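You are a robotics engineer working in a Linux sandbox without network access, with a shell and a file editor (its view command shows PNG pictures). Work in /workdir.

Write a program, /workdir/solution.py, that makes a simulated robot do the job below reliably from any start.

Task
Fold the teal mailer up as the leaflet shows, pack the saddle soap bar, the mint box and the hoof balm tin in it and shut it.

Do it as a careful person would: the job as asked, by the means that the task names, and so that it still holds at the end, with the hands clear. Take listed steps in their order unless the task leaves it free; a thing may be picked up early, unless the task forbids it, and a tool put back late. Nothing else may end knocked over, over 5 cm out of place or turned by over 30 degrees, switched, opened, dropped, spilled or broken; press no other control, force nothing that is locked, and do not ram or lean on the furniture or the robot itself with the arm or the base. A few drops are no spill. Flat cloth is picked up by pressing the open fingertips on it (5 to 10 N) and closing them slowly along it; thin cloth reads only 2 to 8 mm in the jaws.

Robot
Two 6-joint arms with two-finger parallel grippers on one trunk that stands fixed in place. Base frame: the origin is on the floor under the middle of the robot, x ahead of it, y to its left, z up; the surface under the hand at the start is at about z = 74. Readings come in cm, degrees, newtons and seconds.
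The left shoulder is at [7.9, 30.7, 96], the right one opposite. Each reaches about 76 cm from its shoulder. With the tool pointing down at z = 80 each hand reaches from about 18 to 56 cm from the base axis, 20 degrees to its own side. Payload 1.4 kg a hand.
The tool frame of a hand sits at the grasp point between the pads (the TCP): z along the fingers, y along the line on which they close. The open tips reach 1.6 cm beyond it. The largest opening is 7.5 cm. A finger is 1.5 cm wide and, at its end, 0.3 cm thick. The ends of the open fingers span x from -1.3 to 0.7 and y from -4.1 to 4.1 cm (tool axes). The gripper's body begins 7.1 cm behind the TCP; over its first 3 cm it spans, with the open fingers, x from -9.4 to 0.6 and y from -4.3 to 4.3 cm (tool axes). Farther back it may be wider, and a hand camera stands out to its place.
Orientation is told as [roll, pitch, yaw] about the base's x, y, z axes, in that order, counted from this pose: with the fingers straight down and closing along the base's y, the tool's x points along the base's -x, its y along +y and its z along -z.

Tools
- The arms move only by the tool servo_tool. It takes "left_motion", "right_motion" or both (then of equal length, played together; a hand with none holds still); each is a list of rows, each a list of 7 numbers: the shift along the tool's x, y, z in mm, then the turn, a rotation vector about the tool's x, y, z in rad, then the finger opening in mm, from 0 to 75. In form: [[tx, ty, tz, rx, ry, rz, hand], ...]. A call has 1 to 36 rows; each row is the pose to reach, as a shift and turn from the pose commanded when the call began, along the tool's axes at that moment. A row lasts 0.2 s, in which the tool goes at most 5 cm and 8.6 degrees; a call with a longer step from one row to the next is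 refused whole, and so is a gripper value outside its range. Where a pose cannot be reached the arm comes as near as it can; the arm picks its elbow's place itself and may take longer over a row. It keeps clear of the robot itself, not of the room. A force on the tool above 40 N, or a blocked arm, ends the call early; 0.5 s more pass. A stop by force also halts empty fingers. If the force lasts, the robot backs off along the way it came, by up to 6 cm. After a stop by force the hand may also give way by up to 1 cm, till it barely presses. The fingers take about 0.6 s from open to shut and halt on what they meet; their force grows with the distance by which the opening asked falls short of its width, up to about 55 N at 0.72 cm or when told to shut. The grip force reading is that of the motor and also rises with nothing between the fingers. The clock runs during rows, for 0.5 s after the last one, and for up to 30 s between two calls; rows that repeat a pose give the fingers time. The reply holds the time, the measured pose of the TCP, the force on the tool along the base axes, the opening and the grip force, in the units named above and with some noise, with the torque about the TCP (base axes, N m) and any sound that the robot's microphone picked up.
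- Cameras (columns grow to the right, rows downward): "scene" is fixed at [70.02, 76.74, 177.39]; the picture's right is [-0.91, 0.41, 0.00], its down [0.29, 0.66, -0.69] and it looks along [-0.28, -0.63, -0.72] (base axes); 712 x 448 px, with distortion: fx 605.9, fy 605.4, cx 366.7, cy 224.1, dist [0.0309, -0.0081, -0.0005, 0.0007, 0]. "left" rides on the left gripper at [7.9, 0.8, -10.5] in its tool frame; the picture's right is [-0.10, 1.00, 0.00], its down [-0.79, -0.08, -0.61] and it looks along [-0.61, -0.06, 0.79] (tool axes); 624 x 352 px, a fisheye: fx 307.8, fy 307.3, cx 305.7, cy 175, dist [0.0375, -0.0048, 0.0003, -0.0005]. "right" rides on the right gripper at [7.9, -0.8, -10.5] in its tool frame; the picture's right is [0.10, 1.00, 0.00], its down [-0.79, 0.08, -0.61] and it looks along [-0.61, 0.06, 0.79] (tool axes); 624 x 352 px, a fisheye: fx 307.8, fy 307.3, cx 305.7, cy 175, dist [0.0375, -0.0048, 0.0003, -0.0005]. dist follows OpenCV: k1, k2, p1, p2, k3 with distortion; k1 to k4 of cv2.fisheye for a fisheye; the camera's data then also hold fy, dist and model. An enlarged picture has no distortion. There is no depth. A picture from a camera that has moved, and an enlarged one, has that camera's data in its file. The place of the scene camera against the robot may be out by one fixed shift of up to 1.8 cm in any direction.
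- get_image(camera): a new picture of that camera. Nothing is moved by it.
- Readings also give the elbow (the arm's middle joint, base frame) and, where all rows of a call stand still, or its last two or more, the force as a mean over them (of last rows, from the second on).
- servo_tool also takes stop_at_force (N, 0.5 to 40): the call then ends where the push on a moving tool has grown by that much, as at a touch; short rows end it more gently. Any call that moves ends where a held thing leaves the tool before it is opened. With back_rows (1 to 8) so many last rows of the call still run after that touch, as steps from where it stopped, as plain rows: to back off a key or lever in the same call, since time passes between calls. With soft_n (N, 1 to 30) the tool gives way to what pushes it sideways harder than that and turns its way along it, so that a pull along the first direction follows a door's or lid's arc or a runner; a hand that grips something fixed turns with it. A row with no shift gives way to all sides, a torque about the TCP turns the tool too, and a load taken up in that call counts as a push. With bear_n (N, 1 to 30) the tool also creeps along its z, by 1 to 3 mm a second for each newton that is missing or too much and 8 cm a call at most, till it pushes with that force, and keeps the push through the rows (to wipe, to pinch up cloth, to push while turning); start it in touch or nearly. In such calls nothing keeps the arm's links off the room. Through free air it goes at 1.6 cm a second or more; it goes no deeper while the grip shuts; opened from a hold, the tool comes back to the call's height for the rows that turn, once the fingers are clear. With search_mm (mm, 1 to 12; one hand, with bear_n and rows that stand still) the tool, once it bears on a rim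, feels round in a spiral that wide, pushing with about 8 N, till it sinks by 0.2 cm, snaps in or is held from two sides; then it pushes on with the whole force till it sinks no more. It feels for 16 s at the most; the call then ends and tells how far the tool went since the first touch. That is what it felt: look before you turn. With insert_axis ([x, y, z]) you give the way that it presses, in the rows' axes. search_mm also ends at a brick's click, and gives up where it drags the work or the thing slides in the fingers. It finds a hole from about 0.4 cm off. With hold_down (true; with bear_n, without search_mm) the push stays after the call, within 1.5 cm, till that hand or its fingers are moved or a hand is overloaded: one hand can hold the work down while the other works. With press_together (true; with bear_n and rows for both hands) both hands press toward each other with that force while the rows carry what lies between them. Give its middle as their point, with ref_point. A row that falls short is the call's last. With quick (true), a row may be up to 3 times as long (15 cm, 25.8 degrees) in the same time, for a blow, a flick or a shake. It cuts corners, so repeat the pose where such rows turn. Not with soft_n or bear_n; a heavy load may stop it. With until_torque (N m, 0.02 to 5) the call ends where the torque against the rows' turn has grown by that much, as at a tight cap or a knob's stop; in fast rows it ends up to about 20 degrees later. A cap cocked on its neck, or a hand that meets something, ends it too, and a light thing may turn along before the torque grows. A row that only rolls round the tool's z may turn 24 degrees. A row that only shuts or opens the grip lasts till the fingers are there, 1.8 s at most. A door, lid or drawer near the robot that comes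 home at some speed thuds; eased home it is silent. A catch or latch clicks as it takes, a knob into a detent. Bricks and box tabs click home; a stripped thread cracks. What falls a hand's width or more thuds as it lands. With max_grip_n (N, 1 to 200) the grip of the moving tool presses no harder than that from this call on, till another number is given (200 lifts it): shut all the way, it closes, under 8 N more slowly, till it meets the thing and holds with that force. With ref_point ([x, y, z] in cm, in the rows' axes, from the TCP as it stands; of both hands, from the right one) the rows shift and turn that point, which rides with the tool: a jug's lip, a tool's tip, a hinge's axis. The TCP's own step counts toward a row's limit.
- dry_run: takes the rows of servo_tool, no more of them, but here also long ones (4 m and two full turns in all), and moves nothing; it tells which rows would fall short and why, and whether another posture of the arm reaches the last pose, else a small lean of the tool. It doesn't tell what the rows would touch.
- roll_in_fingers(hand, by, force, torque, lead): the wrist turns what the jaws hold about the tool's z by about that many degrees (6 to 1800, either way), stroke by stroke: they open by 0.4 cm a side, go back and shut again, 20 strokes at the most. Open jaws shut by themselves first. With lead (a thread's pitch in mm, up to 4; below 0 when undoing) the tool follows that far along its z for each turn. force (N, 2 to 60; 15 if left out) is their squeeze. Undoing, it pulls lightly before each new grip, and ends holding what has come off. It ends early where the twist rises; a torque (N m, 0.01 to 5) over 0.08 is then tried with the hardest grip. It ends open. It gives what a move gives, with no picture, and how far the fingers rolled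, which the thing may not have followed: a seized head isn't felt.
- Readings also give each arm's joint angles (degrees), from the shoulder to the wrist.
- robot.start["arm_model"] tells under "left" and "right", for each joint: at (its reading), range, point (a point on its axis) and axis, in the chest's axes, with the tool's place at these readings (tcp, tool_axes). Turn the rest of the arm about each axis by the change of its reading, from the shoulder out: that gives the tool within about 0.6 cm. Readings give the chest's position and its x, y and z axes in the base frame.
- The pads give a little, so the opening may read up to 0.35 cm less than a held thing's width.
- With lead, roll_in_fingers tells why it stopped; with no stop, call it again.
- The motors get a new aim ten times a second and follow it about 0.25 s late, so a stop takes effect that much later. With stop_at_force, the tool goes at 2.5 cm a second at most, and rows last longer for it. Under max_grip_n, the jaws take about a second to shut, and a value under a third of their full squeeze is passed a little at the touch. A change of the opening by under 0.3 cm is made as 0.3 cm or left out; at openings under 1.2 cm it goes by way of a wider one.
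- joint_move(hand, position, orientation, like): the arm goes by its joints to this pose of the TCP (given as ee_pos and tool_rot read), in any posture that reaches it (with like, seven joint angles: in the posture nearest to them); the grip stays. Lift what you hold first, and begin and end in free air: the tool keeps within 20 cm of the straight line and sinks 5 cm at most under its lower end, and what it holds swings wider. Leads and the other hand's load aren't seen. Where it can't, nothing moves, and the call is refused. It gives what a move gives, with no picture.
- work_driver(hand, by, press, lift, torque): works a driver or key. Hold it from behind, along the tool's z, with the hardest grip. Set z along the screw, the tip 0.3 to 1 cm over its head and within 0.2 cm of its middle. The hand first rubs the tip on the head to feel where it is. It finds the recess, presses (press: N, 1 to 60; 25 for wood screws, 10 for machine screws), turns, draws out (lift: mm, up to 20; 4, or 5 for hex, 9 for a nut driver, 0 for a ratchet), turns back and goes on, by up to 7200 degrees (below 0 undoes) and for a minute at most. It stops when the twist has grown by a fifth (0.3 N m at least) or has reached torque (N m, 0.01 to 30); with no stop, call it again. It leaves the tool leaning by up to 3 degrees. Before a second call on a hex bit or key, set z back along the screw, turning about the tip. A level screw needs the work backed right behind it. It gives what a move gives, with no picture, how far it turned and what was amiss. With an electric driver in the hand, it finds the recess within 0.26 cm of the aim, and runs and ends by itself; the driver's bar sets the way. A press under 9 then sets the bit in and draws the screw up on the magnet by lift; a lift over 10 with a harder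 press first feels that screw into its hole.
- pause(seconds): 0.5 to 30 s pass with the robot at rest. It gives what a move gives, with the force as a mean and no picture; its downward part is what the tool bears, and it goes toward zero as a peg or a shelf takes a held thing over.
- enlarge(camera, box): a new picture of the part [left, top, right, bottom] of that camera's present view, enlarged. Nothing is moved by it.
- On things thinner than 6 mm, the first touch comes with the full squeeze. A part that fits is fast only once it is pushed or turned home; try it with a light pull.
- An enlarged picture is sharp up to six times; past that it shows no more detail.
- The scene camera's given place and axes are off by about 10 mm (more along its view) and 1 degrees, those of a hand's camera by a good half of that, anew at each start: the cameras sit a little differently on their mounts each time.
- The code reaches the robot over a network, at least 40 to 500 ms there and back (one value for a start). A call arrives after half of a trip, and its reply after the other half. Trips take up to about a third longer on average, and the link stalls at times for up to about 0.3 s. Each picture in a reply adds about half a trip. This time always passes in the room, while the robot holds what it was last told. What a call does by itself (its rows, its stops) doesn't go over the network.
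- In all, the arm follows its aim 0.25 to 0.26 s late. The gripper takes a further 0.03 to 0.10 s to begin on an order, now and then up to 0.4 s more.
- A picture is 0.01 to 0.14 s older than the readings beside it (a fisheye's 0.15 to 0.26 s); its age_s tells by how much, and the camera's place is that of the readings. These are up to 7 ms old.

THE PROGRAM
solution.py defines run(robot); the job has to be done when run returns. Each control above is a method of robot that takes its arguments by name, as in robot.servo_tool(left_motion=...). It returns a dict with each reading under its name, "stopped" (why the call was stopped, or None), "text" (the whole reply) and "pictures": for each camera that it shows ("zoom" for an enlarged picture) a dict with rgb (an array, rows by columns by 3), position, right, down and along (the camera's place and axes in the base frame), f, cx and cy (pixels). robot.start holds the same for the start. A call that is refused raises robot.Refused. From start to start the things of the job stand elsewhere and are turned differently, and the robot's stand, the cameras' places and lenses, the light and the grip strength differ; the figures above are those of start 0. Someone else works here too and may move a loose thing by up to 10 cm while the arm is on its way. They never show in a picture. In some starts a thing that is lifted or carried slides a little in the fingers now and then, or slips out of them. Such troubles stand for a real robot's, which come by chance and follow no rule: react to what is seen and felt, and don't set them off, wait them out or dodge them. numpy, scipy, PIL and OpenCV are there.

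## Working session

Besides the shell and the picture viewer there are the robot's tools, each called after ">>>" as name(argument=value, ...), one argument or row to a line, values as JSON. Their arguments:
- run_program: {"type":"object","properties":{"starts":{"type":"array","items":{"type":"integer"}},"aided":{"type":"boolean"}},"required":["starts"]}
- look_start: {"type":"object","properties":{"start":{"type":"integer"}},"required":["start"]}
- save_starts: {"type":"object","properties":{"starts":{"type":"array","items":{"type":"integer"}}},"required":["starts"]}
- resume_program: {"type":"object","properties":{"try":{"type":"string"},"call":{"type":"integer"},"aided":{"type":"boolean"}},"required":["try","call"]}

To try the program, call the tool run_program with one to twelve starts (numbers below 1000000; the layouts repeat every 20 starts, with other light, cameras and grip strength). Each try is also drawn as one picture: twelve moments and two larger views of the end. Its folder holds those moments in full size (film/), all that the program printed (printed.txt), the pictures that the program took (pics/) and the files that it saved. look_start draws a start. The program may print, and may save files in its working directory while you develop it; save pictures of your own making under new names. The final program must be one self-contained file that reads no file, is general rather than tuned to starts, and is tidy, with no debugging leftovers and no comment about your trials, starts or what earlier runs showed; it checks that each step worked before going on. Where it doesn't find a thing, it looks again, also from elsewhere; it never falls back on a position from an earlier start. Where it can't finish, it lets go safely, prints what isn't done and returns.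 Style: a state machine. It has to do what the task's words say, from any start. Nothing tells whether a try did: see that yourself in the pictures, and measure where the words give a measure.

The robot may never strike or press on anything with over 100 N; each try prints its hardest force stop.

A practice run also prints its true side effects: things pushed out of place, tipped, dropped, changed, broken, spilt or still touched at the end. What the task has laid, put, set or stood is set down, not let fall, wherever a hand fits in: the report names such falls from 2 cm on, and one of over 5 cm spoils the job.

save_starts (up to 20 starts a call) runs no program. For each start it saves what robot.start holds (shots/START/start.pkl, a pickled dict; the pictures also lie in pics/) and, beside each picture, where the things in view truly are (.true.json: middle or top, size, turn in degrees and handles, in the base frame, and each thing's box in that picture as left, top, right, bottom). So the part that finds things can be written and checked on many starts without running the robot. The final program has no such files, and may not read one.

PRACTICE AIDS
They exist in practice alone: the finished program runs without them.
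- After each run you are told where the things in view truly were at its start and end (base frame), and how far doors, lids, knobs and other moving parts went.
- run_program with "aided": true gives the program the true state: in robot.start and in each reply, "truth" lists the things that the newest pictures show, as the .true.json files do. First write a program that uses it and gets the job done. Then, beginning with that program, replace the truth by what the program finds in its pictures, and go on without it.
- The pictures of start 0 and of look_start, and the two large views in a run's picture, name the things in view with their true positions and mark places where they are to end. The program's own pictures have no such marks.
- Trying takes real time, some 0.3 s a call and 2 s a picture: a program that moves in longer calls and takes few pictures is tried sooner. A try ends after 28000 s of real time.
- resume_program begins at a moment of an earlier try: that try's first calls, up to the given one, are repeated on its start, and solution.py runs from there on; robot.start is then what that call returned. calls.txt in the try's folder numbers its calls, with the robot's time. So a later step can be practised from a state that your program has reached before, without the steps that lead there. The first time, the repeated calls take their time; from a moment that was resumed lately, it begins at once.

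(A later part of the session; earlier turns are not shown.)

>>> run_program(
  starts=[0,3,4,6,8,9,11,12],
  aided=true,
)

```text
start 0: the program ran to its end; ended at 1076 s after 402 calls; force stops 0; side effects: saddle soap bar was let fall 5 cm into its place; picture: runs/104_start0/film.png
truly, at the start (base frame, cm): teal mailer middle [23.3, -9.7, 74.1], turned -127.0 degrees; saddle soap bar middle [62.7, 8.7, 74.9], turned -147.0 degrees; teal mailer inside top [23.6, -10.0, 74.3], turned -127.0 degrees; mint box middle [42.1, 12.4, 74.8], turned 122.0 degrees; hoof balm tin middle [26.0, -44.4, 74.9], turned 56.0 degrees; teal mailer right lid wing middle [30.1, -28.0, 74.1], turned to 0.0 degrees (shut 90.0, open 0.0); teal mailer right back ear middle [23.0, -23.6, 74.1], turned to 0.0 degrees (shut 90.0, open 0.0); teal mailer lid middle [36.4, -19.7, 74.1], turned to -0.0 degrees (shut 90.0, open 0.0); teal mailer back wall middle [29.9, -14.7, 74.1], turned to -0.0 degrees (shut 90.0, open 0.0); teal mailer tuck flap middle [42.6, -24.4, 74.1], turned to -0.0 degrees (shut 90.0, open 0.0); teal mailer right outer wall middle [15.8, -19.7, 74.1], turned to -0.0 degrees (shut 90.0, open 0.0); teal mailer right wall top middle [13.7, -22.5, 74.1], turned to -0.0 degrees (shut 90.0, open 0.0); teal mailer right inner wall middle [11.6, -25.2, 74.1], turned to -0.0 degrees (shut 90.0, open 0.0); teal mailer left lid wing middle [42.8, -11.3, 74.1], turned to 0.0 degrees (shut 90.0, open 0.0); teal mailer left back ear middle [36.6, -5.7, 74.1], turned to 0.0 degrees (shut 90.0, open 0.0); mailer leaflet middle [58.2, -38.3, 87.3], turned -137.0 degrees
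truly, at the end (base frame, cm): teal mailer middle [37.8, 5.6, 74.1], turned -87.0 degrees; saddle soap bar middle [38.4, -4.7, 76.2], turned -177.0 degrees; teal mailer inside top [38.2, 5.7, 74.3], turned -87.0 degrees; mint box middle [58.8, 26.9, 76.0], turned 163.0 degrees; hoof balm tin middle [26.0, -44.4, 74.9], turned 56.0 degrees; teal mailer right wall top middle [38.3, -3.4, 80.4], turned to 93.4 degrees (shut 90.0, open 0.0); teal mailer left wall top middle [37.3, 14.6, 80.4], turned to 91.7 degrees (shut 90.0, open 0.0); teal mailer left lid wing middle [46.1, 16.7, 83.8], turned to 0.3 degrees (shut 90.0, open 0.0); teal mailer right lid wing middle [47.1, -4.3, 84.0], turned to 6.6 degrees (shut 90.0, open 0.0); teal mailer right outer wall middle [38.4, -3.7, 77.3], turned to 89.6 degrees (shut 90.0, open 0.0); teal mailer left outer wall middle [37.3, 15.0, 77.3], turned to 89.6 degrees (shut 90.0, open 0.0); teal mailer right inner wall middle [38.3, -3.0, 77.3], turned to 85.9 degrees (shut 90.0, open 0.0); teal mailer left inner wall middle [37.3, 14.3, 77.4], turned to 87.6 degrees (shut 90.0, open 0.0); teal mailer front wall middle [32.6, 5.3, 77.3], turned to 89.6 degrees (shut 90.0, open 0.0); teal mailer lid middle [46.7, 6.2, 83.8], turned to -46.7 degrees (shut 90.0, open 0.0); teal mailer back wall middle [43.0, 5.9, 77.3], turned to 89.2 degrees (shut 90.0, open 0.0)
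truly, parts that move: teal mailer right lid wing turns from 90 (shut) to 0 (open) degrees: 0 at the start, 0 to 24.4 on the way, 6.6 at the end; teal mailer right back ear turns from 90 (shut) to 0 (open) degrees: 0 at the start, -71.7 to 155.7 on the way, 89.4 at the end; teal mailer lid turns from 90 (shut) to 0 (open) degrees: -0 at the start, -86.8 to 3.1 on the way, -46.7 at the end; teal mailer back wall turns from 90 (shut) to 0 (open) degrees: -0 at the start, -0.2 to 159.2 on the way, 89.2 at the end; teal mailer tuck flap turns from 90 (shut) to 0 (open) degrees: -0 at the start, -0 to -0 on the way, 0 at the end; teal mailer right outer wall turns from 90 (shut) to 0 (open) degrees: -0 at the start, -0.1 to 90.4 on the way, 89.6 at the end; teal mailer right wall top turns from 90 (shut) to 0 (open) degrees: -0 at the start, -0 to 99.4 on the way, 93.4 at the end; teal mailer right inner wall turns from 90 (shut) to 0 (open) degrees: -0 at the start, -0 to 103.1 on the way, 85.9 at the end

start 3: the program ran to its end; ended at 370 s after 157 calls; force stops 0; side effects: none; picture: runs/104_start3/film.png
truly, at the start (base frame, cm): teal mailer middle [25.2, 0.0, 74.1], turned -106.0 degrees; saddle soap bar middle [54.7, 31.5, 74.9], turned -75.0 degrees; teal mailer inside top [25.6, -0.1, 74.3], turned -106.0 degrees; mint box middle [48.2, 19.9, 74.8], turned 176.0 degrees; hoof balm tin middle [27.1, -41.9, 74.9], turned -137.0 degrees; teal mailer right back ear middle [29.9, -13.1, 74.1], turned to 0.0 degrees (shut 90.0, open 0.0); teal mailer left wall top middle [29.6, 15.3, 74.1], turned to -0.0 degrees (shut 90.0, open 0.0); teal mailer left outer wall middle [28.7, 12.0, 74.1], turned to -0.0 degrees (shut 90.0, open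 0.0); teal mailer left inner wall middle [30.6, 18.6, 74.1], turned to -0.0 degrees (shut 90.0, open 0.0); teal mailer right lid wing middle [38.0, -14.7, 74.1], turned to 0.0 degrees (shut 90.0, open 0.0); teal mailer left back ear middle [36.1, 8.5, 74.1], turned to 0.0 degrees (shut 90.0, open 0.0); teal mailer back wall middle [33.2, -2.4, 74.1], turned to -0.0 degrees (shut 90.0, open 0.0); teal mailer right outer wall middle [21.7, -12.0, 74.1], turned to -0.0 degrees (shut 90.0, open 0.0); teal mailer left front ear middle [20.5, 13.0, 74.1], turned to -0.0 degrees (shut 90.0, open 0.0); teal mailer lid middle [41.0, -4.6, 74.1], turned to -0.0 degrees (shut 90.0, open 0.0); teal mailer right wall top middle [20.7, -15.4, 74.1], turned to -0.0 degrees (shut 90.0, open 0.0)
truly, at the end (base frame, cm): teal mailer middle [27.2, 0.3, 74.2], turned -104.0 degrees; saddle soap bar middle [54.7, 31.5, 74.9], turned -75.0 degrees; teal mailer inside top [27.6, 0.2, 74.3], turned -104.0 degrees; mint box middle [44.7, 42.9, 74.8], turned -162.0 degrees; hoof balm tin middle [27.1, -41.9, 74.9], turned -137.0 degrees; teal mailer left wall top middle [31.1, 15.8, 74.2], turned to 0.7 degrees (shut 90.0, open 0.0); teal mailer left outer wall middle [30.2, 12.4, 74.2], turned to -0.0 degrees (shut 90.0, open 0.0); teal mailer left inner wall middle [31.9, 19.1, 74.2], turned to 0.1 degrees (shut 90.0, open 0.0); teal mailer right back ear middle [32.4, -12.6, 74.2], turned to 0.1 degrees (shut 90.0, open 0.0); teal mailer right outer wall middle [24.2, -11.8, 74.2], turned to 0.0 degrees (shut 90.0, open 0.0); teal mailer right wall top middle [23.3, -15.2, 74.2], turned to -0.0 degrees (shut 90.0, open 0.0); teal mailer left front ear middle [22.0, 13.2, 74.2], turned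 to 0.0 degrees (shut 90.0, open 0.0); teal mailer right inner wall middle [22.5, -18.5, 74.2], turned to 0.0 degrees (shut 90.0, open 0.0); teal mailer left back ear middle [37.9, 9.3, 74.2], turned to 0.1 degrees (shut 90.0, open 0.0); teal mailer right lid wing middle [40.6, -13.9, 74.2], turned to -0.0 degrees (shut 90.0, open 0.0); teal mailer back wall middle [35.3, -1.7, 74.2], turned to -0.0 degrees (shut 90.0, open 0.0)
truly, parts that move: teal mailer right back ear turns from 90 (shut) to 0 (open) degrees: 0 at the start, -0.1 to 0.2 on the way, 0.1 at the end; teal mailer left wall top turns from 90 (shut) to 0 (open) degrees: -0 at the start, -0.2 to 0.8 on the way, 0.7 at the end; teal mailer left outer wall turns from 90 (shut) to 0 (open) degrees: -0 at the start, -0 to -0 on the way, -0 at the end; teal mailer left inner wall turns from 90 (shut) to 0 (open) degrees: -0 at the start, -0 to 0.2 on the way, 0.1 at the end; teal mailer right lid wing turns from 90 (shut) to 0 (open) degrees: 0 at the start, -0.2 to 0.2 on the way, -0 at the end; teal mailer left back ear turns from 90 (shut) to 0 (open) degrees: 0 at the start, 0 to 0.1 on the way, 0.1 at the end; teal mailer back wall turns from 90 (shut) to 0 (open) degrees: -0 at the start, -0 to -0 on the way, -0 at the end; teal mailer right outer wall turns from 90 (shut) to 0 (open) degrees: -0 at the start, -0 to -0 on the way, 0 at the end

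start 4: the program ran to its end; ended at 1073 s after 412 calls; force stops 0; side effects: none; picture: runs/104_start4/film.png
truly, at the start (base frame, cm): teal mailer middle [28.5, 1.9, 74.1], turned -127.0 degrees; saddle soap bar middle [53.1, 22.9, 74.9], turned -68.0 degrees; teal mailer inside top [28.8, 1.6, 74.3], turned -127.0 degrees; mint box middle [24.1, 24.9, 74.8], turned -44.0 degrees; hoof balm tin middle [42.1, -35.9, 74.9], turned -6.0 degrees; teal mailer right back ear middle [28.2, -12.0, 74.1], turned to 0.0 degrees (shut 90.0, open 0.0); teal mailer left inner wall middle [40.1, 17.3, 74.1], turned to -0.0 degrees (shut 90.0, open 0.0); teal mailer back wall middle [35.1, -3.1, 74.1], turned to -0.0 degrees (shut 90.0, open 0.0); teal mailer right lid wing middle [35.3, -16.4, 74.1], turned to 0.0 degrees (shut 90.0, open 0.0); teal mailer left wall top middle [38.1, 14.6, 74.1], turned to -0.0 degrees (shut 90.0, open 0.0); teal mailer left front ear middle [28.7, 15.8, 74.1], turned to -0.0 degrees (shut 90.0, open 0.0); teal mailer lid middle [41.6, -8.0, 74.1], turned to -0.0 degrees (shut 90.0, open 0.0); teal mailer right outer wall middle [21.0, -8.1, 74.1], turned to -0.0 degrees (shut 90.0, open 0.0); teal mailer left outer wall middle [36.0, 11.9, 74.1], turned to -0.0 degrees (shut 90.0, open 0.0); teal mailer right wall top middle [18.9, -10.9, 74.1], turned to -0.0 degrees (shut 90.0, open 0.0); teal mailer right inner wall middle [16.8, -13.6, 74.1], turned to -0.0 degrees (shut 90.0, open 0.0)
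truly, at the end (base frame, cm): teal mailer middle [39.0, -0.5, 74.1], turned -90.0 degrees; saddle soap bar middle [53.1, 22.9, 74.9], turned -68.0 degrees; teal mailer inside top [39.4, -0.5, 74.3], turned -90.0 degrees; mint box middle [24.1, 24.9, 74.8], turned -44.0 degrees; hoof balm tin middle [42.1, -35.9, 74.9], turned -6.0 degrees; teal mailer left wall top middle [39.1, 8.5, 80.5], turned to 80.3 degrees (shut 90.0, open 0.0); teal mailer right wall top middle [39.0, -9.5, 80.5], turned to 79.9 degrees (shut 90.0, open 0.0); teal mailer right lid wing middle [47.5, -11.1, 84.2], turned to 9.7 degrees (shut 90.0, open 0.0); teal mailer left lid wing middle [47.9, 9.9, 83.9], turned to 1.1 degrees (shut 90.0, open 0.0); teal mailer left outer wall middle [39.1, 8.8, 77.3], turned to 89.6 degrees (shut 90.0, open 0.0); teal mailer left inner wall middle [39.1, 8.1, 77.5], turned to 99.0 degrees (shut 90.0, open 0.0); teal mailer right outer wall middle [39.0, -9.9, 77.3], turned to 89.6 degrees (shut 90.0, open 0.0); teal mailer right inner wall middle [39.0, -9.2, 77.5], turned to 99.4 degrees (shut 90.0, open 0.0); teal mailer front wall middle [33.9, -0.5, 77.3], turned to 89.9 degrees (shut 90.0, open 0.0); teal mailer lid middle [47.9, -0.6, 83.9], turned to -45.2 degrees (shut 90.0, open 0.0); teal mailer back wall middle [44.2, -0.6, 77.3], turned to 89.1 degrees (shut 90.0, open 0.0)
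truly, parts that move: teal mailer right back ear turns from 90 (shut) to 0 (open) degrees: 0 at the start, -70.7 to 150.2 on the way, 89.5 at the end; teal mailer left inner wall turns from 90 (shut) to 0 (open) degrees: -0 at the start, -0 to 103.6 on the way, 99 at the end; teal mailer back wall turns from 90 (shut) to 0 (open) degrees: -0 at the start, -0.2 to 158.8 on the way, 89.1 at the end; teal mailer right lid wing turns from 90 (shut) to 0 (open) degrees: 0 at the start, 0 to 31.9 on the way, 9.7 at the end; teal mailer left wall top turns from 90 (shut) to 0 (open) degrees: -0 at the start, -0 to 99.4 on the way, 80.3 at the end; teal mailer left front ear turns from 90 (shut) to 0 (open) degrees: -0 at the start, -30.7 to 169.8 on the way, 89.5 at the end; teal mailer lid turns from 90 (shut) to 0 (open) degrees: -0 at the start, -86.1 to 2.9 on the way, -45.2 at the end; teal mailer right outer wall turns from 90 (shut) to 0 (open) degrees: -0 at the start, -0.1 to 90.4 on the way, 89.6 at the end

start 6: the program ran to its end; ended at 1123 s after 420 calls; force stops 0; side effects: none; picture: runs/104_start6/film.png
truly, at the start (base frame, cm): teal mailer middle [37.4, 12.2, 74.1], turned -78.0 degrees; saddle soap bar middle [50.7, 35.1, 74.9], turned -104.0 degrees; teal mailer inside top [37.8, 12.3, 74.3], turned -78.0 degrees; mint box middle [44.7, 51.2, 74.8], turned -71.0 degrees; hoof balm tin middle [58.2, -5.8, 74.9], turned -14.0 degrees; teal mailer left wall top middle [34.1, 27.9, 74.1], turned to -0.0 degrees (shut 90.0, open 0.0); teal mailer left front ear middle [27.1, 21.5, 74.1], turned to -0.0 degrees (shut 90.0, open 0.0); teal mailer right front ear middle [31.8, -0.5, 74.1], turned to -0.0 degrees (shut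 90.0, open 0.0); teal mailer left outer wall middle [34.8, 24.4, 74.1], turned to -0.0 degrees (shut 90.0, open 0.0); teal mailer left inner wall middle [33.3, 31.2, 74.1], turned to -0.0 degrees (shut 90.0, open 0.0); teal mailer front wall middle [29.3, 10.5, 74.1], turned to 0.0 degrees (shut 90.0, open 0.0); teal mailer right outer wall middle [40.1, 0.0, 74.1], turned to -0.0 degrees (shut 90.0, open 0.0); teal mailer left back ear middle [43.0, 24.9, 74.1], turned to 0.0 degrees (shut 90.0, open 0.0); teal mailer right wall top middle [40.8, -3.4, 74.1], turned to -0.0 degrees (shut 90.0, open 0.0); teal mailer right inner wall middle [41.5, -6.7, 74.1], turned to -0.0 degrees (shut 90.0, open 0.0); teal mailer back wall middle [45.6, 14.0, 74.1], turned to -0.0 degrees (shut 90.0, open 0.0)
truly, at the end (base frame, cm): teal mailer right wall top middle [40.1, -9.5, 80.5], turned to 81.8 degrees (shut 90.0, open 0.0); teal mailer left wall top middle [39.6, 8.6, 80.5], turned to 80.7 degrees (shut 90.0, open 0.0); teal mailer right lid wing middle [40.2, -8.7, 77.9], turned to 89.1 degrees (shut 90.0, open 0.0); teal mailer right outer wall middle [40.1, -9.8, 77.3], turned to 89.6 degrees (shut 90.0, open 0.0); teal mailer right inner wall middle [40.1, -9.1, 77.5], turned to 97.5 degrees (shut 90.0, open 0.0); teal mailer left lid wing middle [39.8, 7.7, 77.9], turned to 90.6 degrees (shut 90.0, open 0.0); teal mailer left outer wall middle [39.6, 8.9, 77.3], turned to 89.6 degrees (shut 90.0, open 0.0); teal mailer left inner wall middle [39.6, 8.2, 77.5], turned to 98.6 degrees (shut 90.0, open 0.0); teal mailer lid middle [39.9, -0.5, 80.2], turned to 91.4 degrees (shut 90.0, open 0.0); teal mailer front wall middle [34.7, -0.6, 77.3], turned to 89.2 degrees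 (shut 90.0, open 0.0)
truly, parts that move: teal mailer left wall top turns from 90 (shut) to 0 (open) degrees: -0 at the start, -0 to 97.9 on the way, 80.7 at the end; teal mailer left front ear turns from 90 (shut) to 0 (open) degrees: -0 at the start, -47.1 to 166.8 on the way, 89.5 at the end; teal mailer right front ear turns from 90 (shut) to 0 (open) degrees: -0 at the start, -47.1 to 172 on the way, 89.5 at the end; teal mailer left outer wall turns from 90 (shut) to 0 (open) degrees: -0 at the start, -0 to 90.5 on the way, 89.6 at the end; teal mailer left inner wall turns from 90 (shut) to 0 (open) degrees: -0 at the start, -0 to 105.9 on the way, 98.6 at the end; teal mailer front wall turns from 90 (shut) to 0 (open) degrees: 0 at the start, 0 to 151.8 on the way, 89.2 at the end; teal mailer right outer wall turns from 90 (shut) to 0 (open) degrees: -0 at the start, -0 to 90.7 on the way, 89.6 at the end; teal mailer left back ear turns from 90 (shut) to 0 (open) degrees: 0 at the start, -56.3 to 163.6 on the way, 89.5 at the end

start 8: the program ran to its end; ended at 392 s after 158 calls; force stops 0; side effects: none; picture: runs/104_start8/film.png
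truly, at the start (base frame, cm): teal mailer middle [35.4, -6.7, 74.1], turned -123.0 degrees; saddle soap bar middle [54.4, 21.2, 74.9], turned -51.0 degrees; teal mailer inside top [35.7, -6.9, 74.3], turned -123.0 degrees; mint box middle [29.9, 14.4, 74.8], turned 143.0 degrees; hoof balm tin middle [47.3, -35.0, 74.9], turned -69.0 degrees; teal mailer right outer wall middle [28.6, -17.1, 74.1], turned to -0.0 degrees (shut 90.0, open 0.0); teal mailer left front ear middle [34.7, 7.2, 74.1], turned to -0.0 degrees (shut 90.0, open 0.0); teal mailer right front ear middle [22.4, -11.6, 74.1], turned to -0.0 degrees (shut 90.0, open 0.0); teal mailer right wall top middle [26.7, -20.1, 74.1], turned to -0.0 degrees (shut 90.0, open 0.0); teal mailer right back ear middle [36.1, -20.6, 74.1], turned to 0.0 degrees (shut 90.0, open 0.0); teal mailer front wall middle [28.5, -2.2, 74.1], turned to 0.0 degrees (shut 90.0, open 0.0); teal mailer back wall middle [42.4, -11.2, 74.1], turned to -0.0 degrees (shut 90.0, open 0.0); teal mailer right inner wall middle [24.8, -22.9, 74.1], turned to -0.0 degrees (shut 90.0, open 0.0); teal mailer left outer wall middle [42.3, 3.8, 74.1], turned to -0.0 degrees (shut 90.0, open 0.0); teal mailer left wall top middle [44.2, 6.7, 74.1], turned to -0.0 degrees (shut 90.0, open 0.0); teal mailer left inner wall middle [46.0, 9.5, 74.1], turned to -0.0 degrees (shut 90.0, open 0.0)
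truly, at the end (base frame, cm): teal mailer middle [34.6, -0.3, 74.2], turned -101.0 degrees; saddle soap bar middle [54.4, 21.2, 74.9], turned -51.0 degrees; teal mailer inside top [34.9, -0.4, 74.3], turned -101.0 degrees; mint box middle [42.5, 36.5, 74.8], turned -170.0 degrees; hoof balm tin middle [47.3, -35.0, 74.9], turned -69.0 degrees; teal mailer left front ear middle [28.6, 12.3, 74.2], turned to 0.0 degrees (shut 90.0, open 0.0); teal mailer right wall top middle [31.6, -16.0, 74.2], turned to 0.3 degrees (shut 90.0, open 0.0); teal mailer right outer wall middle [32.2, -12.6, 74.1], turned to -0.0 degrees (shut 90.0, open 0.0); teal mailer left wall top middle [37.5, 15.4, 74.2], turned to 0.5 degrees (shut 90.0, open 0.0); teal mailer left outer wall middle [36.9, 12.0, 74.1], turned to -0.0 degrees (shut 90.0, open 0.0); teal mailer right inner wall middle [30.9, -19.3, 74.2], turned to 0.1 degrees (shut 90.0, open 0.0); teal mailer left inner wall middle [38.2, 18.7, 74.2], turned to 0.0 degrees (shut 90.0, open 0.0); teal mailer right back ear middle [40.5, -12.9, 74.2], turned to 0.0 degrees (shut 90.0, open 0.0); teal mailer right front ear middle [24.4, -9.8, 74.2], turned to 0.0 degrees (shut 90.0, open 0.0); teal mailer left back ear middle [44.7, 9.2, 74.2], turned to 0.0 degrees (shut 90.0, open 0.0); teal mailer front wall middle [26.4, 1.2, 74.2], turned to 0.0 degrees (shut 90.0, open 0.0)
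truly, parts that move: teal mailer right outer wall turns from 90 (shut) to 0 (open) degrees: -0 at the start, -0.1 to -0 on the way, -0 at the end; teal mailer left front ear turns from 90 (shut) to 0 (open) degrees: -0 at the start, -0 to -0 on the way, 0 at the end; teal mailer right front ear turns from 90 (shut) to 0 (open) degrees: -0 at the start, -0 to -0 on the way, 0 at the end; teal mailer right wall top turns from 90 (shut) to 0 (open) degrees: -0 at the start, -0 to 0.4 on the way, 0.3 at the end; teal mailer right back ear turns from 90 (shut) to 0 (open) degrees: 0 at the start, 0 to 0.1 on the way, 0 at the end; teal mailer front wall turns from 90 (shut) to 0 (open) degrees: 0 at the start, 0 to 0 on the way, 0 at the end; teal mailer back wall turns from 90 (shut) to 0 (open) degrees: -0 at the start, -0 to -0 on the way, 0 at the end; teal mailer right inner wall turns from 90 (shut) to 0 (open) degrees: -0 at the start, -0 to 0.1 on the way, 0.1 at the end

start 9: the program ran to its end; ended at 1177 s after 431 calls; force stops 0; side effects: none; picture: runs/104_start9/film.png
truly, at the start (base frame, cm): teal mailer middle [38.8, -2.6, 74.1], turned -107.0 degrees; saddle soap bar middle [60.5, 23.1, 74.9], turned -99.0 degrees; teal mailer inside top [39.2, -2.7, 74.3], turned -107.0 degrees; mint box middle [33.8, 27.1, 74.8], turned 114.0 degrees; hoof balm tin middle [32.7, -38.5, 74.9], turned -66.0 degrees; teal mailer right front ear middle [27.7, -11.0, 74.1], turned to -0.0 degrees (shut 90.0, open 0.0); teal mailer right outer wall middle [35.1, -14.6, 74.1], turned to -0.0 degrees (shut 90.0, open 0.0); teal mailer right wall top middle [34.1, -17.9, 74.1], turned to -0.0 degrees (shut 90.0, open 0.0); teal mailer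 front wall middle [30.9, -0.2, 74.1], turned to 0.0 degrees (shut 90.0, open 0.0); teal mailer right inner wall middle [33.1, -21.2, 74.1], turned to -0.0 degrees (shut 90.0, open 0.0); teal mailer right back ear middle [43.3, -15.8, 74.1], turned to 0.0 degrees (shut 90.0, open 0.0); teal mailer left front ear middle [34.3, 10.5, 74.1], turned to -0.0 degrees (shut 90.0, open 0.0); teal mailer back wall middle [46.7, -5.1, 74.1], turned to -0.0 degrees (shut 90.0, open 0.0); teal mailer left wall top middle [43.4, 12.7, 74.1], turned to -0.0 degrees (shut 90.0, open 0.0); teal mailer left outer wall middle [42.4, 9.3, 74.1], turned to -0.0 degrees (shut 90.0, open 0.0); teal mailer left inner wall middle [44.4, 15.9, 74.1], turned to -0.0 degrees (shut 90.0, open 0.0)
truly, at the end (base frame, cm): teal mailer left wall top middle [38.7, 9.1, 80.5], turned to 82.0 degrees (shut 90.0, open 0.0); teal mailer right wall top middle [38.9, -8.9, 80.5], turned to 81.9 degrees (shut 90.0, open 0.0); teal mailer left lid wing middle [38.9, 8.4, 77.9], turned to 89.1 degrees (shut 90.0, open 0.0); teal mailer left outer wall middle [38.7, 9.5, 77.3], turned to 89.6 degrees (shut 90.0, open 0.0); teal mailer right lid wing middle [39.1, -8.1, 77.9], turned to 89.1 degrees (shut 90.0, open 0.0); teal mailer left inner wall middle [38.8, 8.8, 77.5], turned to 97.3 degrees (shut 90.0, open 0.0); teal mailer right outer wall middle [39.0, -9.2, 77.3], turned to 89.6 degrees (shut 90.0, open 0.0); teal mailer right inner wall middle [38.9, -8.5, 77.5], turned to 97.4 degrees (shut 90.0, open 0.0); teal mailer lid middle [38.9, 0.1, 80.2], turned to 91.4 degrees (shut 90.0, open 0.0); teal mailer front wall middle [33.7, 0.1, 77.3], turned to 89.2 degrees (shut 90.0, open 0.0)
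truly, parts that move: teal mailer right front ear turns from 90 (shut) to 0 (open) degrees: -0 at the start, -36.8 to 172 on the way, 89.5 at the end; teal mailer right outer wall turns from 90 (shut) to 0 (open) degrees: -0 at the start, -0.1 to 90.5 on the way, 89.6 at the end; teal mailer right wall top turns from 90 (shut) to 0 (open) degrees: -0 at the start, -0 to 99.5 on the way, 81.9 at the end; teal mailer front wall turns from 90 (shut) to 0 (open) degrees: 0 at the start, 0 to 149.2 on the way, 89.2 at the end; teal mailer right inner wall turns from 90 (shut) to 0 (open) degrees: -0 at the start, -0 to 104 on the way, 97.4 at the end; teal mailer right back ear turns from 90 (shut) to 0 (open) degrees: 0 at the start, -72.1 to 150.1 on the way, 89.5 at the end; teal mailer left front ear turns from 90 (shut) to 0 (open) degrees: -0 at the start, -36.8 to 171 on the way, 89.5 at the end; teal mailer back wall turns from 90 (shut) to 0 (open) degrees: -0 at the start, -0.2 to 159.3 on the way, 91.2 at the end

start 11: the program ran to its end; ended at 1320 s after 448 calls; force stops 0; side effects: none; picture: runs/104_start11/film.png
truly, at the start (base frame, cm): teal mailer middle [31.3, 6.3, 74.1], turned -56.0 degrees; saddle soap bar middle [34.2, 30.8, 74.9], turned 131.0 degrees; teal mailer inside top [31.7, 6.5, 74.3], turned -56.0 degrees; mint box middle [54.5, 30.1, 74.8], turned 165.0 degrees; hoof balm tin middle [41.6, -27.8, 74.9], turned -82.0 degrees; teal mailer front wall middle [24.5, 1.7, 74.1], turned to 0.0 degrees (shut 90.0, open 0.0); teal mailer right front ear middle [30.8, -7.6, 74.1], turned to -0.0 degrees (shut 90.0, open 0.0); teal mailer left back ear middle [31.9, 20.2, 74.1], turned to 0.0 degrees (shut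 90.0, open 0.0); teal mailer right outer wall middle [38.3, -4.1, 74.1], turned to -0.0 degrees (shut 90.0, open 0.0); teal mailer left lid wing middle [39.2, 24.2, 74.1], turned to 0.0 degrees (shut 90.0, open 0.0); teal mailer left outer wall middle [24.4, 16.7, 74.1], turned to -0.0 degrees (shut 90.0, open 0.0); teal mailer right wall top middle [40.2, -7.0, 74.1], turned to -0.0 degrees (shut 90.0, open 0.0); teal mailer left wall top middle [22.5, 19.6, 74.1], turned to -0.0 degrees (shut 90.0, open 0.0); teal mailer back wall middle [38.3, 10.9, 74.1], turned to -0.0 degrees (shut 90.0, open 0.0); teal mailer left inner wall middle [20.6, 22.4, 74.1], turned to -0.0 degrees (shut 90.0, open 0.0); teal mailer left front ear middle [18.3, 11.2, 74.1], turned to -0.0 degrees (shut 90.0, open 0.0)
truly, at the end (base frame, cm): teal mailer right wall top middle [38.1, -9.5, 80.5], turned to 80.7 degrees (shut 90.0, open 0.0); teal mailer left wall top middle [38.3, 8.6, 80.5], turned to 81.4 degrees (shut 90.0, open 0.0); teal mailer right lid wing middle [38.3, -8.7, 77.9], turned to 89.1 degrees (shut 90.0, open 0.0); teal mailer right outer wall middle [38.1, -9.8, 77.3], turned to 89.6 degrees (shut 90.0, open 0.0); teal mailer right inner wall middle [38.1, -9.1, 77.5], turned to 98.5 degrees (shut 90.0, open 0.0); teal mailer left lid wing middle [38.5, 7.6, 77.9], turned to 92.5 degrees (shut 90.0, open 0.0); teal mailer left outer wall middle [38.3, 8.9, 77.3], turned to 89.6 degrees (shut 90.0, open 0.0); teal mailer left inner wall middle [38.3, 8.2, 77.5], turned to 97.8 degrees (shut 90.0, open 0.0); teal mailer lid middle [38.2, -0.5, 80.2], turned to 91.4 degrees (shut 90.0, open 0.0); teal mailer front wall middle [33.0, -0.4, 77.3], turned to 89.2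 degrees (shut 90.0, open 0.0); mailer leaflet middle [73.5, 5.6, 87.3], turned -87.0 degrees
truly, parts that move: teal mailer front wall turns from 90 (shut) to 0 (open) degrees: 0 at the start, 0 to 150.7 on the way, 89.2 at the end; teal mailer right front ear turns from 90 (shut) to 0 (open) degrees: -0 at the start, -42.9 to 172 on the way, 89.5 at the end; teal mailer left back ear turns from 90 (shut) to 0 (open) degrees: 0 at the start, -49.4 to 163.1 on the way, 89.5 at the end; teal mailer right outer wall turns from 90 (shut) to 0 (open) degrees: -0 at the start, -0.1 to 90.7 on the way, 89.6 at the end; teal mailer left lid wing turns from 90 (shut) to 0 (open) degrees: 0 at the start, 0 to 159.3 on the way, 92.5 at the end; teal mailer left outer wall turns from 90 (shut) to 0 (open) degrees: -0 at the start, -0 to 90.5 on the way, 89.6 at the end; teal mailer right wall top turns from 90 (shut) to 0 (open) degrees: -0 at the start, -0 to 97.8 on the way, 80.7 at the end; teal mailer left wall top turns from 90 (shut) to 0 (open) degrees: -0 at the start, -0 to 99.4 on the way, 81.4 at the end

start 12: the program ran to its end; ended at 1158 s after 419 calls; force stops 0; side effects: none; picture: runs/104_start12/film.png
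truly, at the start (base frame, cm): teal mailer middle [38.3, -12.6, 74.1], turned -62.0 degrees; saddle soap bar middle [57.2, 18.7, 74.9], turned -99.0 degrees; teal mailer inside top [38.7, -12.4, 74.3], turned -62.0 degrees; mint box middle [29.7, 22.5, 74.8], turned -146.0 degrees; hoof balm tin middle [38.4, -44.5, 74.9], turned 70.0 degrees; teal mailer front wall middle [31.0, -16.5, 74.1], turned to 0.0 degrees (shut 90.0, open 0.0); teal mailer left inner wall middle [29.2, 4.5, 74.1], turned to -0.0 degrees (shut 90.0, open 0.0); teal mailer right front ear middle [36.4, -26.3, 74.1], turned to -0.0 degrees (shut 90.0, open 0.0); teal mailer left wall top middle [30.8, 1.5, 74.1], turned to -0.0 degrees (shut 90.0, open 0.0); teal mailer left outer wall middle [32.4, -1.6, 74.1], turned to -0.0 degrees (shut 90.0, open 0.0); teal mailer right outer wall middle [44.2, -23.6, 74.1], turned to -0.0 degrees (shut 90.0, open 0.0); teal mailer left back ear middle [40.2, 1.2, 74.1], turned to 0.0 degrees (shut 90.0, open 0.0); teal mailer right wall top middle [45.9, -26.7, 74.1], turned to -0.0 degrees (shut 90.0, open 0.0); teal mailer left front ear middle [25.8, -6.5, 74.1], turned to -0.0 degrees (shut 90.0, open 0.0); teal mailer right inner wall middle [47.5, -29.7, 74.1], turned to -0.0 degrees (shut 90.0, open 0.0); teal mailer left lid wing middle [47.8, 4.4, 74.1], turned to 0.0 degrees (shut 90.0, open 0.0)
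truly, at the end (base frame, cm): teal mailer right wall top middle [39.0, -8.7, 80.5], turned to 80.6 degrees (shut 90.0, open 0.0); teal mailer left wall top middle [38.9, 9.3, 80.5], turned to 80.6 degrees (shut 90.0, open 0.0); teal mailer right outer wall middle [39.0, -9.1, 77.3], turned to 89.6 degrees (shut 90.0, open 0.0); teal mailer right inner wall middle [39.0, -8.3, 77.5], turned to 98.7 degrees (shut 90.0, open 0.0); teal mailer left lid wing middle [39.0, 8.5, 77.9], turned to 89.1 degrees (shut 90.0, open 0.0); teal mailer left outer wall middle [38.9, 9.6, 77.3], turned to 89.6 degrees (shut 90.0, open 0.0); teal mailer left inner wall middle [38.9, 8.9, 77.5], turned to 98.6 degrees (shut 90.0, open 0.0); teal mailer lid middle [39.0, 0.3, 80.2], turned to 91.4 degrees (shut 90.0, open 0.0); teal mailer front wall middle [33.8, 0.3, 77.3], turned to 89.2 degrees (shut 90.0, open 0.0); mailer leaflet middle [77.9, -3.8, 87.3], turned -91.0 degrees
truly, parts that move: teal mailer front wall turns from 90 (shut) to 0 (open) degrees: 0 at the start, 0 to 151 on the way, 89.2 at the end; teal mailer left inner wall turns from 90 (shut) to 0 (open) degrees: -0 at the start, -0 to 100.3 on the way, 98.6 at the end; teal mailer right front ear turns from 90 (shut) to 0 (open) degrees: -0 at the start, -43.8 to 172 on the way, 89.5 at the end; teal mailer left wall top turns from 90 (shut) to 0 (open) degrees: -0 at the start, -0 to 99.6 on the way, 80.6 at the end; teal mailer left outer wall turns from 90 (shut) to 0 (open) degrees: -0 at the start, -0 to 90.5 on the way, 89.6 at the end; teal mailer right outer wall turns from 90 (shut) to 0 (open) degrees: -0 at the start, -0.1 to 90.7 on the way, 89.6 at the end; teal mailer left back ear turns from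 90 (shut) to 0 (open) degrees: 0 at the start, -50.4 to 159.2 on the way, 89.5 at the end; teal mailer right wall top turns from 90 (shut) to 0 (open) degrees: -0 at the start, -0 to 98.8 on the way, 80.6 at the end
```

```bash
cd /workdir; python3 dev/sum.py 104
```

```text
104_start0
 0 survey: cal7/10[ 0.15 -0.19 -2.7 ] s(64,7) m(43,11) b(25,-45) places M(38.5,0.0,-90)  M(38.5,4.0,-90)  right | 16 park bar: s(56,15) s(53,24) | 32 park box: m(43,11) m(56,27) | 46 shift: M(36.3,-1.6,-97) | 57 shift: M(37.6,-0.3,-94) | 68 calibrate: cal18/18[ 0.42 -1.42 -3.2 ] M(37.8,-1.0,-94)
 111 crease: front19 back37 rw11 | 140 shift: M(38.4,3.1,-91) | 147 back_wall: back88 lid-40 lbe-42 rbe-42 | 164 shift: M(38.7,3.7,-92) | 171 front_wall: front88 back86 lfe-19 rfe-18
 184 ears left: front88 back80 lfe99 lbe96 rfe-19 rbe-39 | 204 ears right: front89 back67 lfe100 lbe96 rfe99 rbe91 | 224 side right: click M(40.6,4.2,-91) front88 back89 | 253 side left: M(41.1,4.1,-92) front88 back89 lo92 lt95 ERR lt+17 | 279 shift: M(39.5,3.9,-91) ERR lt+15 | 289 lock left: click 
 297 pack bar: s(53,23) s- pack saddle soap bar - the saddle soap bar is not in the fingers | 306 look: 
 309 pack bar: s(54,22) s(53,23) s- lid-46
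 330 pack bar: s(41,7) s(41,7 f0.44) s(41,7) s(43,8) s(42,8) s- s- lid-47 PERR[0.83, -0.01, 0.76] | 357 shift: M(38.5,4.3,-90)
 367 pack bar: s(39,-5 f0.41) s- s(39,-5 f0.39) s- s(40,-5 f0.42) s- s(40,-5 f0.40) s- s(39,-5 f0.35) s- s(39,-5 f0.38) s- pack saddle soap bar - the saddle soap bar could not be taken | 399 look:  Not done: pack saddle soap bar and what follows it. end 402 t1074
104_start11
 0 survey: cal8/10[ 0.79 0.21 -0.12] s(35,31) m(55,30) b(42,-27) places M(36.5,0.0,-90)  M(38.5,0.0,-90)  right | 16 park bar: s(35,31) s(38,37) | 30 park tin: b(42,-28) b(42,-27) b(45,-37) | 44 shift: M(36.4,0.9,-84) | 55 shift: M(36.5,0.3,-87) | 63 calibrate: cal18/18[ 0.5 -0.03 -0.48] M(36.4,0.1,-88)
 106 crease: front19 back36 rw10 | 135 shift: M(38.0,0.1,-89) | 142 back_wall: back85 lid-38 lbe-27 rbe-27 | 159 front_wall: front88 back85 lfe-21 rfe-21
 172 ears left: front88 back76 lfe97 lbe97 rfe-21 rbe-24 | 192 ears right: front89 back66 lfe100 lbe97 rfe102 rbe90 | 212 side right: click M(40.3,0.2,-90) front89 back89 | 242 side left: click M(41.2,-0.3,-91) front89 back90 | 268 shift: M(39.3,-0.3,-91)
 278 pack bar: s(38,37) s(-4.5,1.5) lid-48
 296 pack box: m(55,30) m(57,22 f0.34) m(57,22) m(58,22) m(57,22) m(0.9,1.4) lid-48
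 321 pack tin: b(45,-38) b(44,-37) b(4.2,-0.4) lid-47
 344 tuck: lid-4 tuck76 lw94 rw7 | 379 wing right: lid-15 tuck76 lw94 rw85 | 397 wing right: lid-16 tuck76 lw94 rw102 | 414 shift: M(39.2,-0.4,-91) ERR tuck+12 | 424 square_wing right:  | 433 close: M(38.8,-0.6,-91) back92 lid89 tuck105 lw90 rw90 end 448 t1318
104_start12
 0 survey: cal9/10[ 0.11 -0.38 -0.96] s(58,18) m(31,22) b(38,-45) places M(38.5,0.0,-90)  M(38.5,0.0,-90)  right | 16 park bar: s(53,28) | 32 park box: m(31,22) m(38,37) | 46 shift: M(38.1,-2.5,-82) | 56 shift: M(38.7,-0.6,-87) | 66 calibrate: cal18/18[ 0.16 -0.74 -1.73] M(38.6,-1.0,-88)
 109 crease: front18 back33 rw13 | 139 back_wall: back84 lid-39 lbe-27 rbe-26 | 156 front_wall: front88 back85 lfe-21 rfe-20
 169 ears left: front88 back75 lfe100 lbe95 rfe-21 rbe-24 | 189 ears right: front89 back66 lfe101 lbe95 rfe102 rbe91 | 209 side right: click M(40.8,-0.0,-89) front89 back89 | 238 shift: M(39.2,-0.1,-90) | 248 side left: click M(40.0,-0.8,-90) front89 back90
 273 pack bar: s(53,28) s(53,27) s(-4.6,1.5) lid-48
 291 pack box: m(39,37) m(38,37) m(1.0,1.5) lid-48
 309 pack tin: b(38,-45) b(37,-45) b(4.9,-4.2 f0.32) lid-47 | 332 shift: M(39.2,-0.4,-91)
 342 tuck: lid-5 tuck76 lw96 rw7 | 377 wing right: lid-16 tuck87 lw95 rw89 a0.68 | 395 square_wing left: a0.69 ERR tuck+14 | 404 close: M(39.3,-0.4,-91) back92 lid87 tuck104 lw90 rw90 end 419 t1157
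104_start3
 0 survey: cal8/10[-0.79 -0.11 0.04] s(54,31) m(47,20) b(27,-42) places M(29.5,0.0,-90)  M(36.5,6.0,-90)  right | 16 park box: m(47,20) m(44,43) | 30 shift: M(25.5,0.5,-102) | 41 shift: M(26.7,0.1,-99) | 52 shift: M(27.8,0.0,-97) | 63 shift: [! 70 stopped in row 3 (right hand): the arm was blocked (hand on something outside)] shift - stopped in row 3 (right hand): the arm was blocked (hand on something outside); the commanded pose is now the measured one | 71 look:  | 74 shift: [! 80 stopped in row 4 (right hand): the arm was blocked (hand on something outside)] shift - stopped in row 4 (right hand): the arm was blocked (hand on something outside); the commanded pose is now the measured one | 81 look:  | 84 shift: [! 90 stopped in row 5 (right hand): the arm was blocked (hand on something outside)] shift - stopped in row 5 (right hand): the arm was blocked (hand on something outside); the commanded pose is now the measured one | 91 look:  | 94 shift: [! 101 stopped in row 4 (right hand): the arm was blocked (hand on something outside)] shift - stopped in row 4 (right hand): the arm was blocked (hand on something outside); the commanded pose is now the measured one | 102 look:  | 105 shift: [! 111 stopped in row 5 (right hand): the arm was blocked (hand on something outside)] shift - stopped in row 5 (right hand): the arm was blocked (hand on something outside); the commanded pose is now the measured one | 112 look:  | 115 shift: [! 121 stopped in row 5 (right hand): the arm was blocked (hand on something outside)] shift - stopped in row 5 (right hand): the arm was blocked (hand on something outside); the commanded pose is now the measured one | 122 look:  | 125 shift: M(27.0,0.1,-101) | 135 shift: M(27.0,0.3,-102) | 146 shift: M(26.3,0.2,-104) Not done: shift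 and what follows it. end 157 t370
104_start4
 0 survey: cal8/10[ 1.05 -0.26 -1.07] s(54,22) m(25,25) b(43,-36) places M(37.5,0.0,-90)  M(38.5,0.0,-90)  right | 16 shift: M(35.3,0.0,-100) | 27 shift: M(36.4,0.1,-96) | 38 shift: M(36.2,0.1,-96) | 49 shift: M(37.0,-0.1,-94) | 60 calibrate: cal18/18[ 0.76 -0.41 -0.81] M(36.9,-0.1,-94)
 103 crease: front19 back37 rw14 | 133 back_wall: back88 lid-40 lbe-42 rbe-43 | 150 shift: M(38.2,-0.0,-92) | 157 front_wall: front87 back87 lfe-13 rfe-14
 170 ears left: front87 back81 lfe99 lbe96 rfe-14 rbe-40 | 190 ears right: front87 back68 lfe100 lbe96 rfe103 rbe88 | 210 side right: click M(41.1,0.4,-90) front88 back89 | 239 shift: M(39.1,-0.4,-91) | 249 side left: click M(39.8,-1.1,-91) front89 back90
 275 pack bar: s- s(54,22) s- s(54,22) s- s(54,22) s- s(54,22) s- s(54,22) s- pack saddle soap bar - the saddle soap bar could not be taken | 304 look: 
 307 pack bar: s(54,22) s- s(54,22) s- s(54,22) s- s(54,22) s- s(54,22) s- s(54,22) s- pack saddle soap bar - the saddle soap bar could not be taken | 339 look: 
 342 pack bar: s(54,22) s- s(54,22) s- s(54,22) s- s(54,22) s- s(54,22) s- s(54,22) s- pack saddle soap bar - the saddle soap bar could not be taken | 374 look: 
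 377 pack bar: s(54,22) s- s(54,22) s- s(54,22) s- s(54,22) s- s(54,22) s- s(54,22) s- pack saddle soap bar - the saddle soap bar could not be taken | 409 look:  Not done: pack saddle soap bar and what follows it. end 412 t1072
104_start6
 0 survey: cal9/10[ 0.74 -0.02 -0.15] s(52,35) m(46,51) b(59,-6) places M(38.5,0.0,-90)  M(38.5,0.0,-90)  right | 16 park tin: b(58,-6) b(51,-29) | 30 shift: M(39.4,2.5,-87) | 40 shift: M(38.9,0.5,-90) | 51 calibrate: cal18/18[ 0.39 -0.05 0.07] M(38.7,0.4,-90)
 94 crease: front19 back35 rw10 | 123 back_wall: back85 lid-37 lbe-30 rbe-30 | 140 front_wall: front89 back86 lfe-23 rfe-23
 153 ears left: front89 back77 lfe98 lbe96 rfe-24 rbe-28 | 173 ears right: front89 back65 lfe99 lbe96 rfe102 rbe89 | 193 side right: click M(40.9,1.3,-90) front89 back90 | 222 shift: M(39.2,-0.2,-90) | 232 side left: click M(39.7,-0.7,-91) front89 back90
 258 pack bar: s(51,35) s(-4.6,0.9) lid-49
 276 pack box: m(46,51) m(45,51) m(1.0,1.2) lid-48
 294 pack tin: b(51,-29) b(4.5,-0.4) lid-47
 317 tuck: lid-4 tuck74 lw91 rw6 | 352 shift: M(39.5,-0.4,-91) | 362 wing right: lid-16 tuck74 lw92 rw83 | 380 wing right: lid-17 tuck75 lw92 rw102 | 397 square_wing right:  | 406 close: M(40.3,-0.3,-89) back92 lid87 tuck90 lw90 rw90 end 420 t1122
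104_start8
 0 survey: cal9/10[0.27 0.39 0.41] s(55,22) m(30,15) b(48,-34) places M(36.5,0.0,-90)  M(38.5,0.0,-90)  right | 16 park box: m(30,14) m(42,37) | 30 shift: M(36.5,-2.1,-112) | 39 shift: M(35.4,-0.0,-100) | 49 shift: M(34.7,0.4,-98) | 60 shift: M(35.0,0.1,-98) | 71 shift: M(34.1,0.3,-101) | 82 shift: M(34.7,0.0,-100) | 93 shift: M(34.4,0.3,-99) | 103 shift: M(34.4,-0.0,-101) | 114 shift: M(34.1,0.5,-101) | 125 shift: M(34.8,-0.0,-99) | 136 shift: M(34.2,0.3,-100) | 147 shift: M(34.7,0.1,-100) Not done: shift and what follows it. end 158 t391
104_start9
 0 survey: cal9/10[-0.22 -0.67 -1.12] s(61,22) m(34,26) b(32,-39) places M(38.5,0.0,-90)  M(38.5,0.0,-90)  right | 16 park box: m(34,26) m(35,26 f0.43) m(40,37) | 30 shift: M(38.6,-0.4,-95) | 41 shift: M(38.6,-0.1,-92) | 49 calibrate: cal18/18[-0.38 -0.66 -1.08] M(38.5,-0.1,-92)
 92 crease: front19 back35 rw12 | 122 back_wall: back88 lid-39 lbe-43 rbe-43 | 139 shift: M(38.7,0.0,-92) | 146 front_wall: front87 back87 lfe-17 rfe-17
 159 ears left: front88 back81 lfe101 lbe98 rfe-17 rbe-40 | 179 ears right: front88 back68 lfe102 lbe98 rfe108 rbe89 ERR rfe+8 | 199 side right: click M(41.4,0.6,-90) front88 back89 | 229 shift: M(39.1,-0.2,-90) | 239 side left: click M(39.6,-1.0,-90) front89 back89
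 266 pack bar: s(55,32) s(-4.6,0.8) lid-45
 286 pack box: m(40,37) m(1.2,1.6) lid-50
 304 pack tin: b(32,-39) b(31,-39 f0.26) b(4.7,-0.1 f0.47) lid-50
 327 tuck: lid-5 tuck77 lw89 rw7 | 363 wing right: lid-18 tuck78 lw91 rw84 | 381 wing right: lid-18 tuck78 lw90 rw102 | 398 shift: M(39.2,-0.4,-90) | 408 square_wing right:  | 417 close: M(38.6,-0.8,-91) back92 lid89 tuck105 lw90 rw90 end 431 t1176
```

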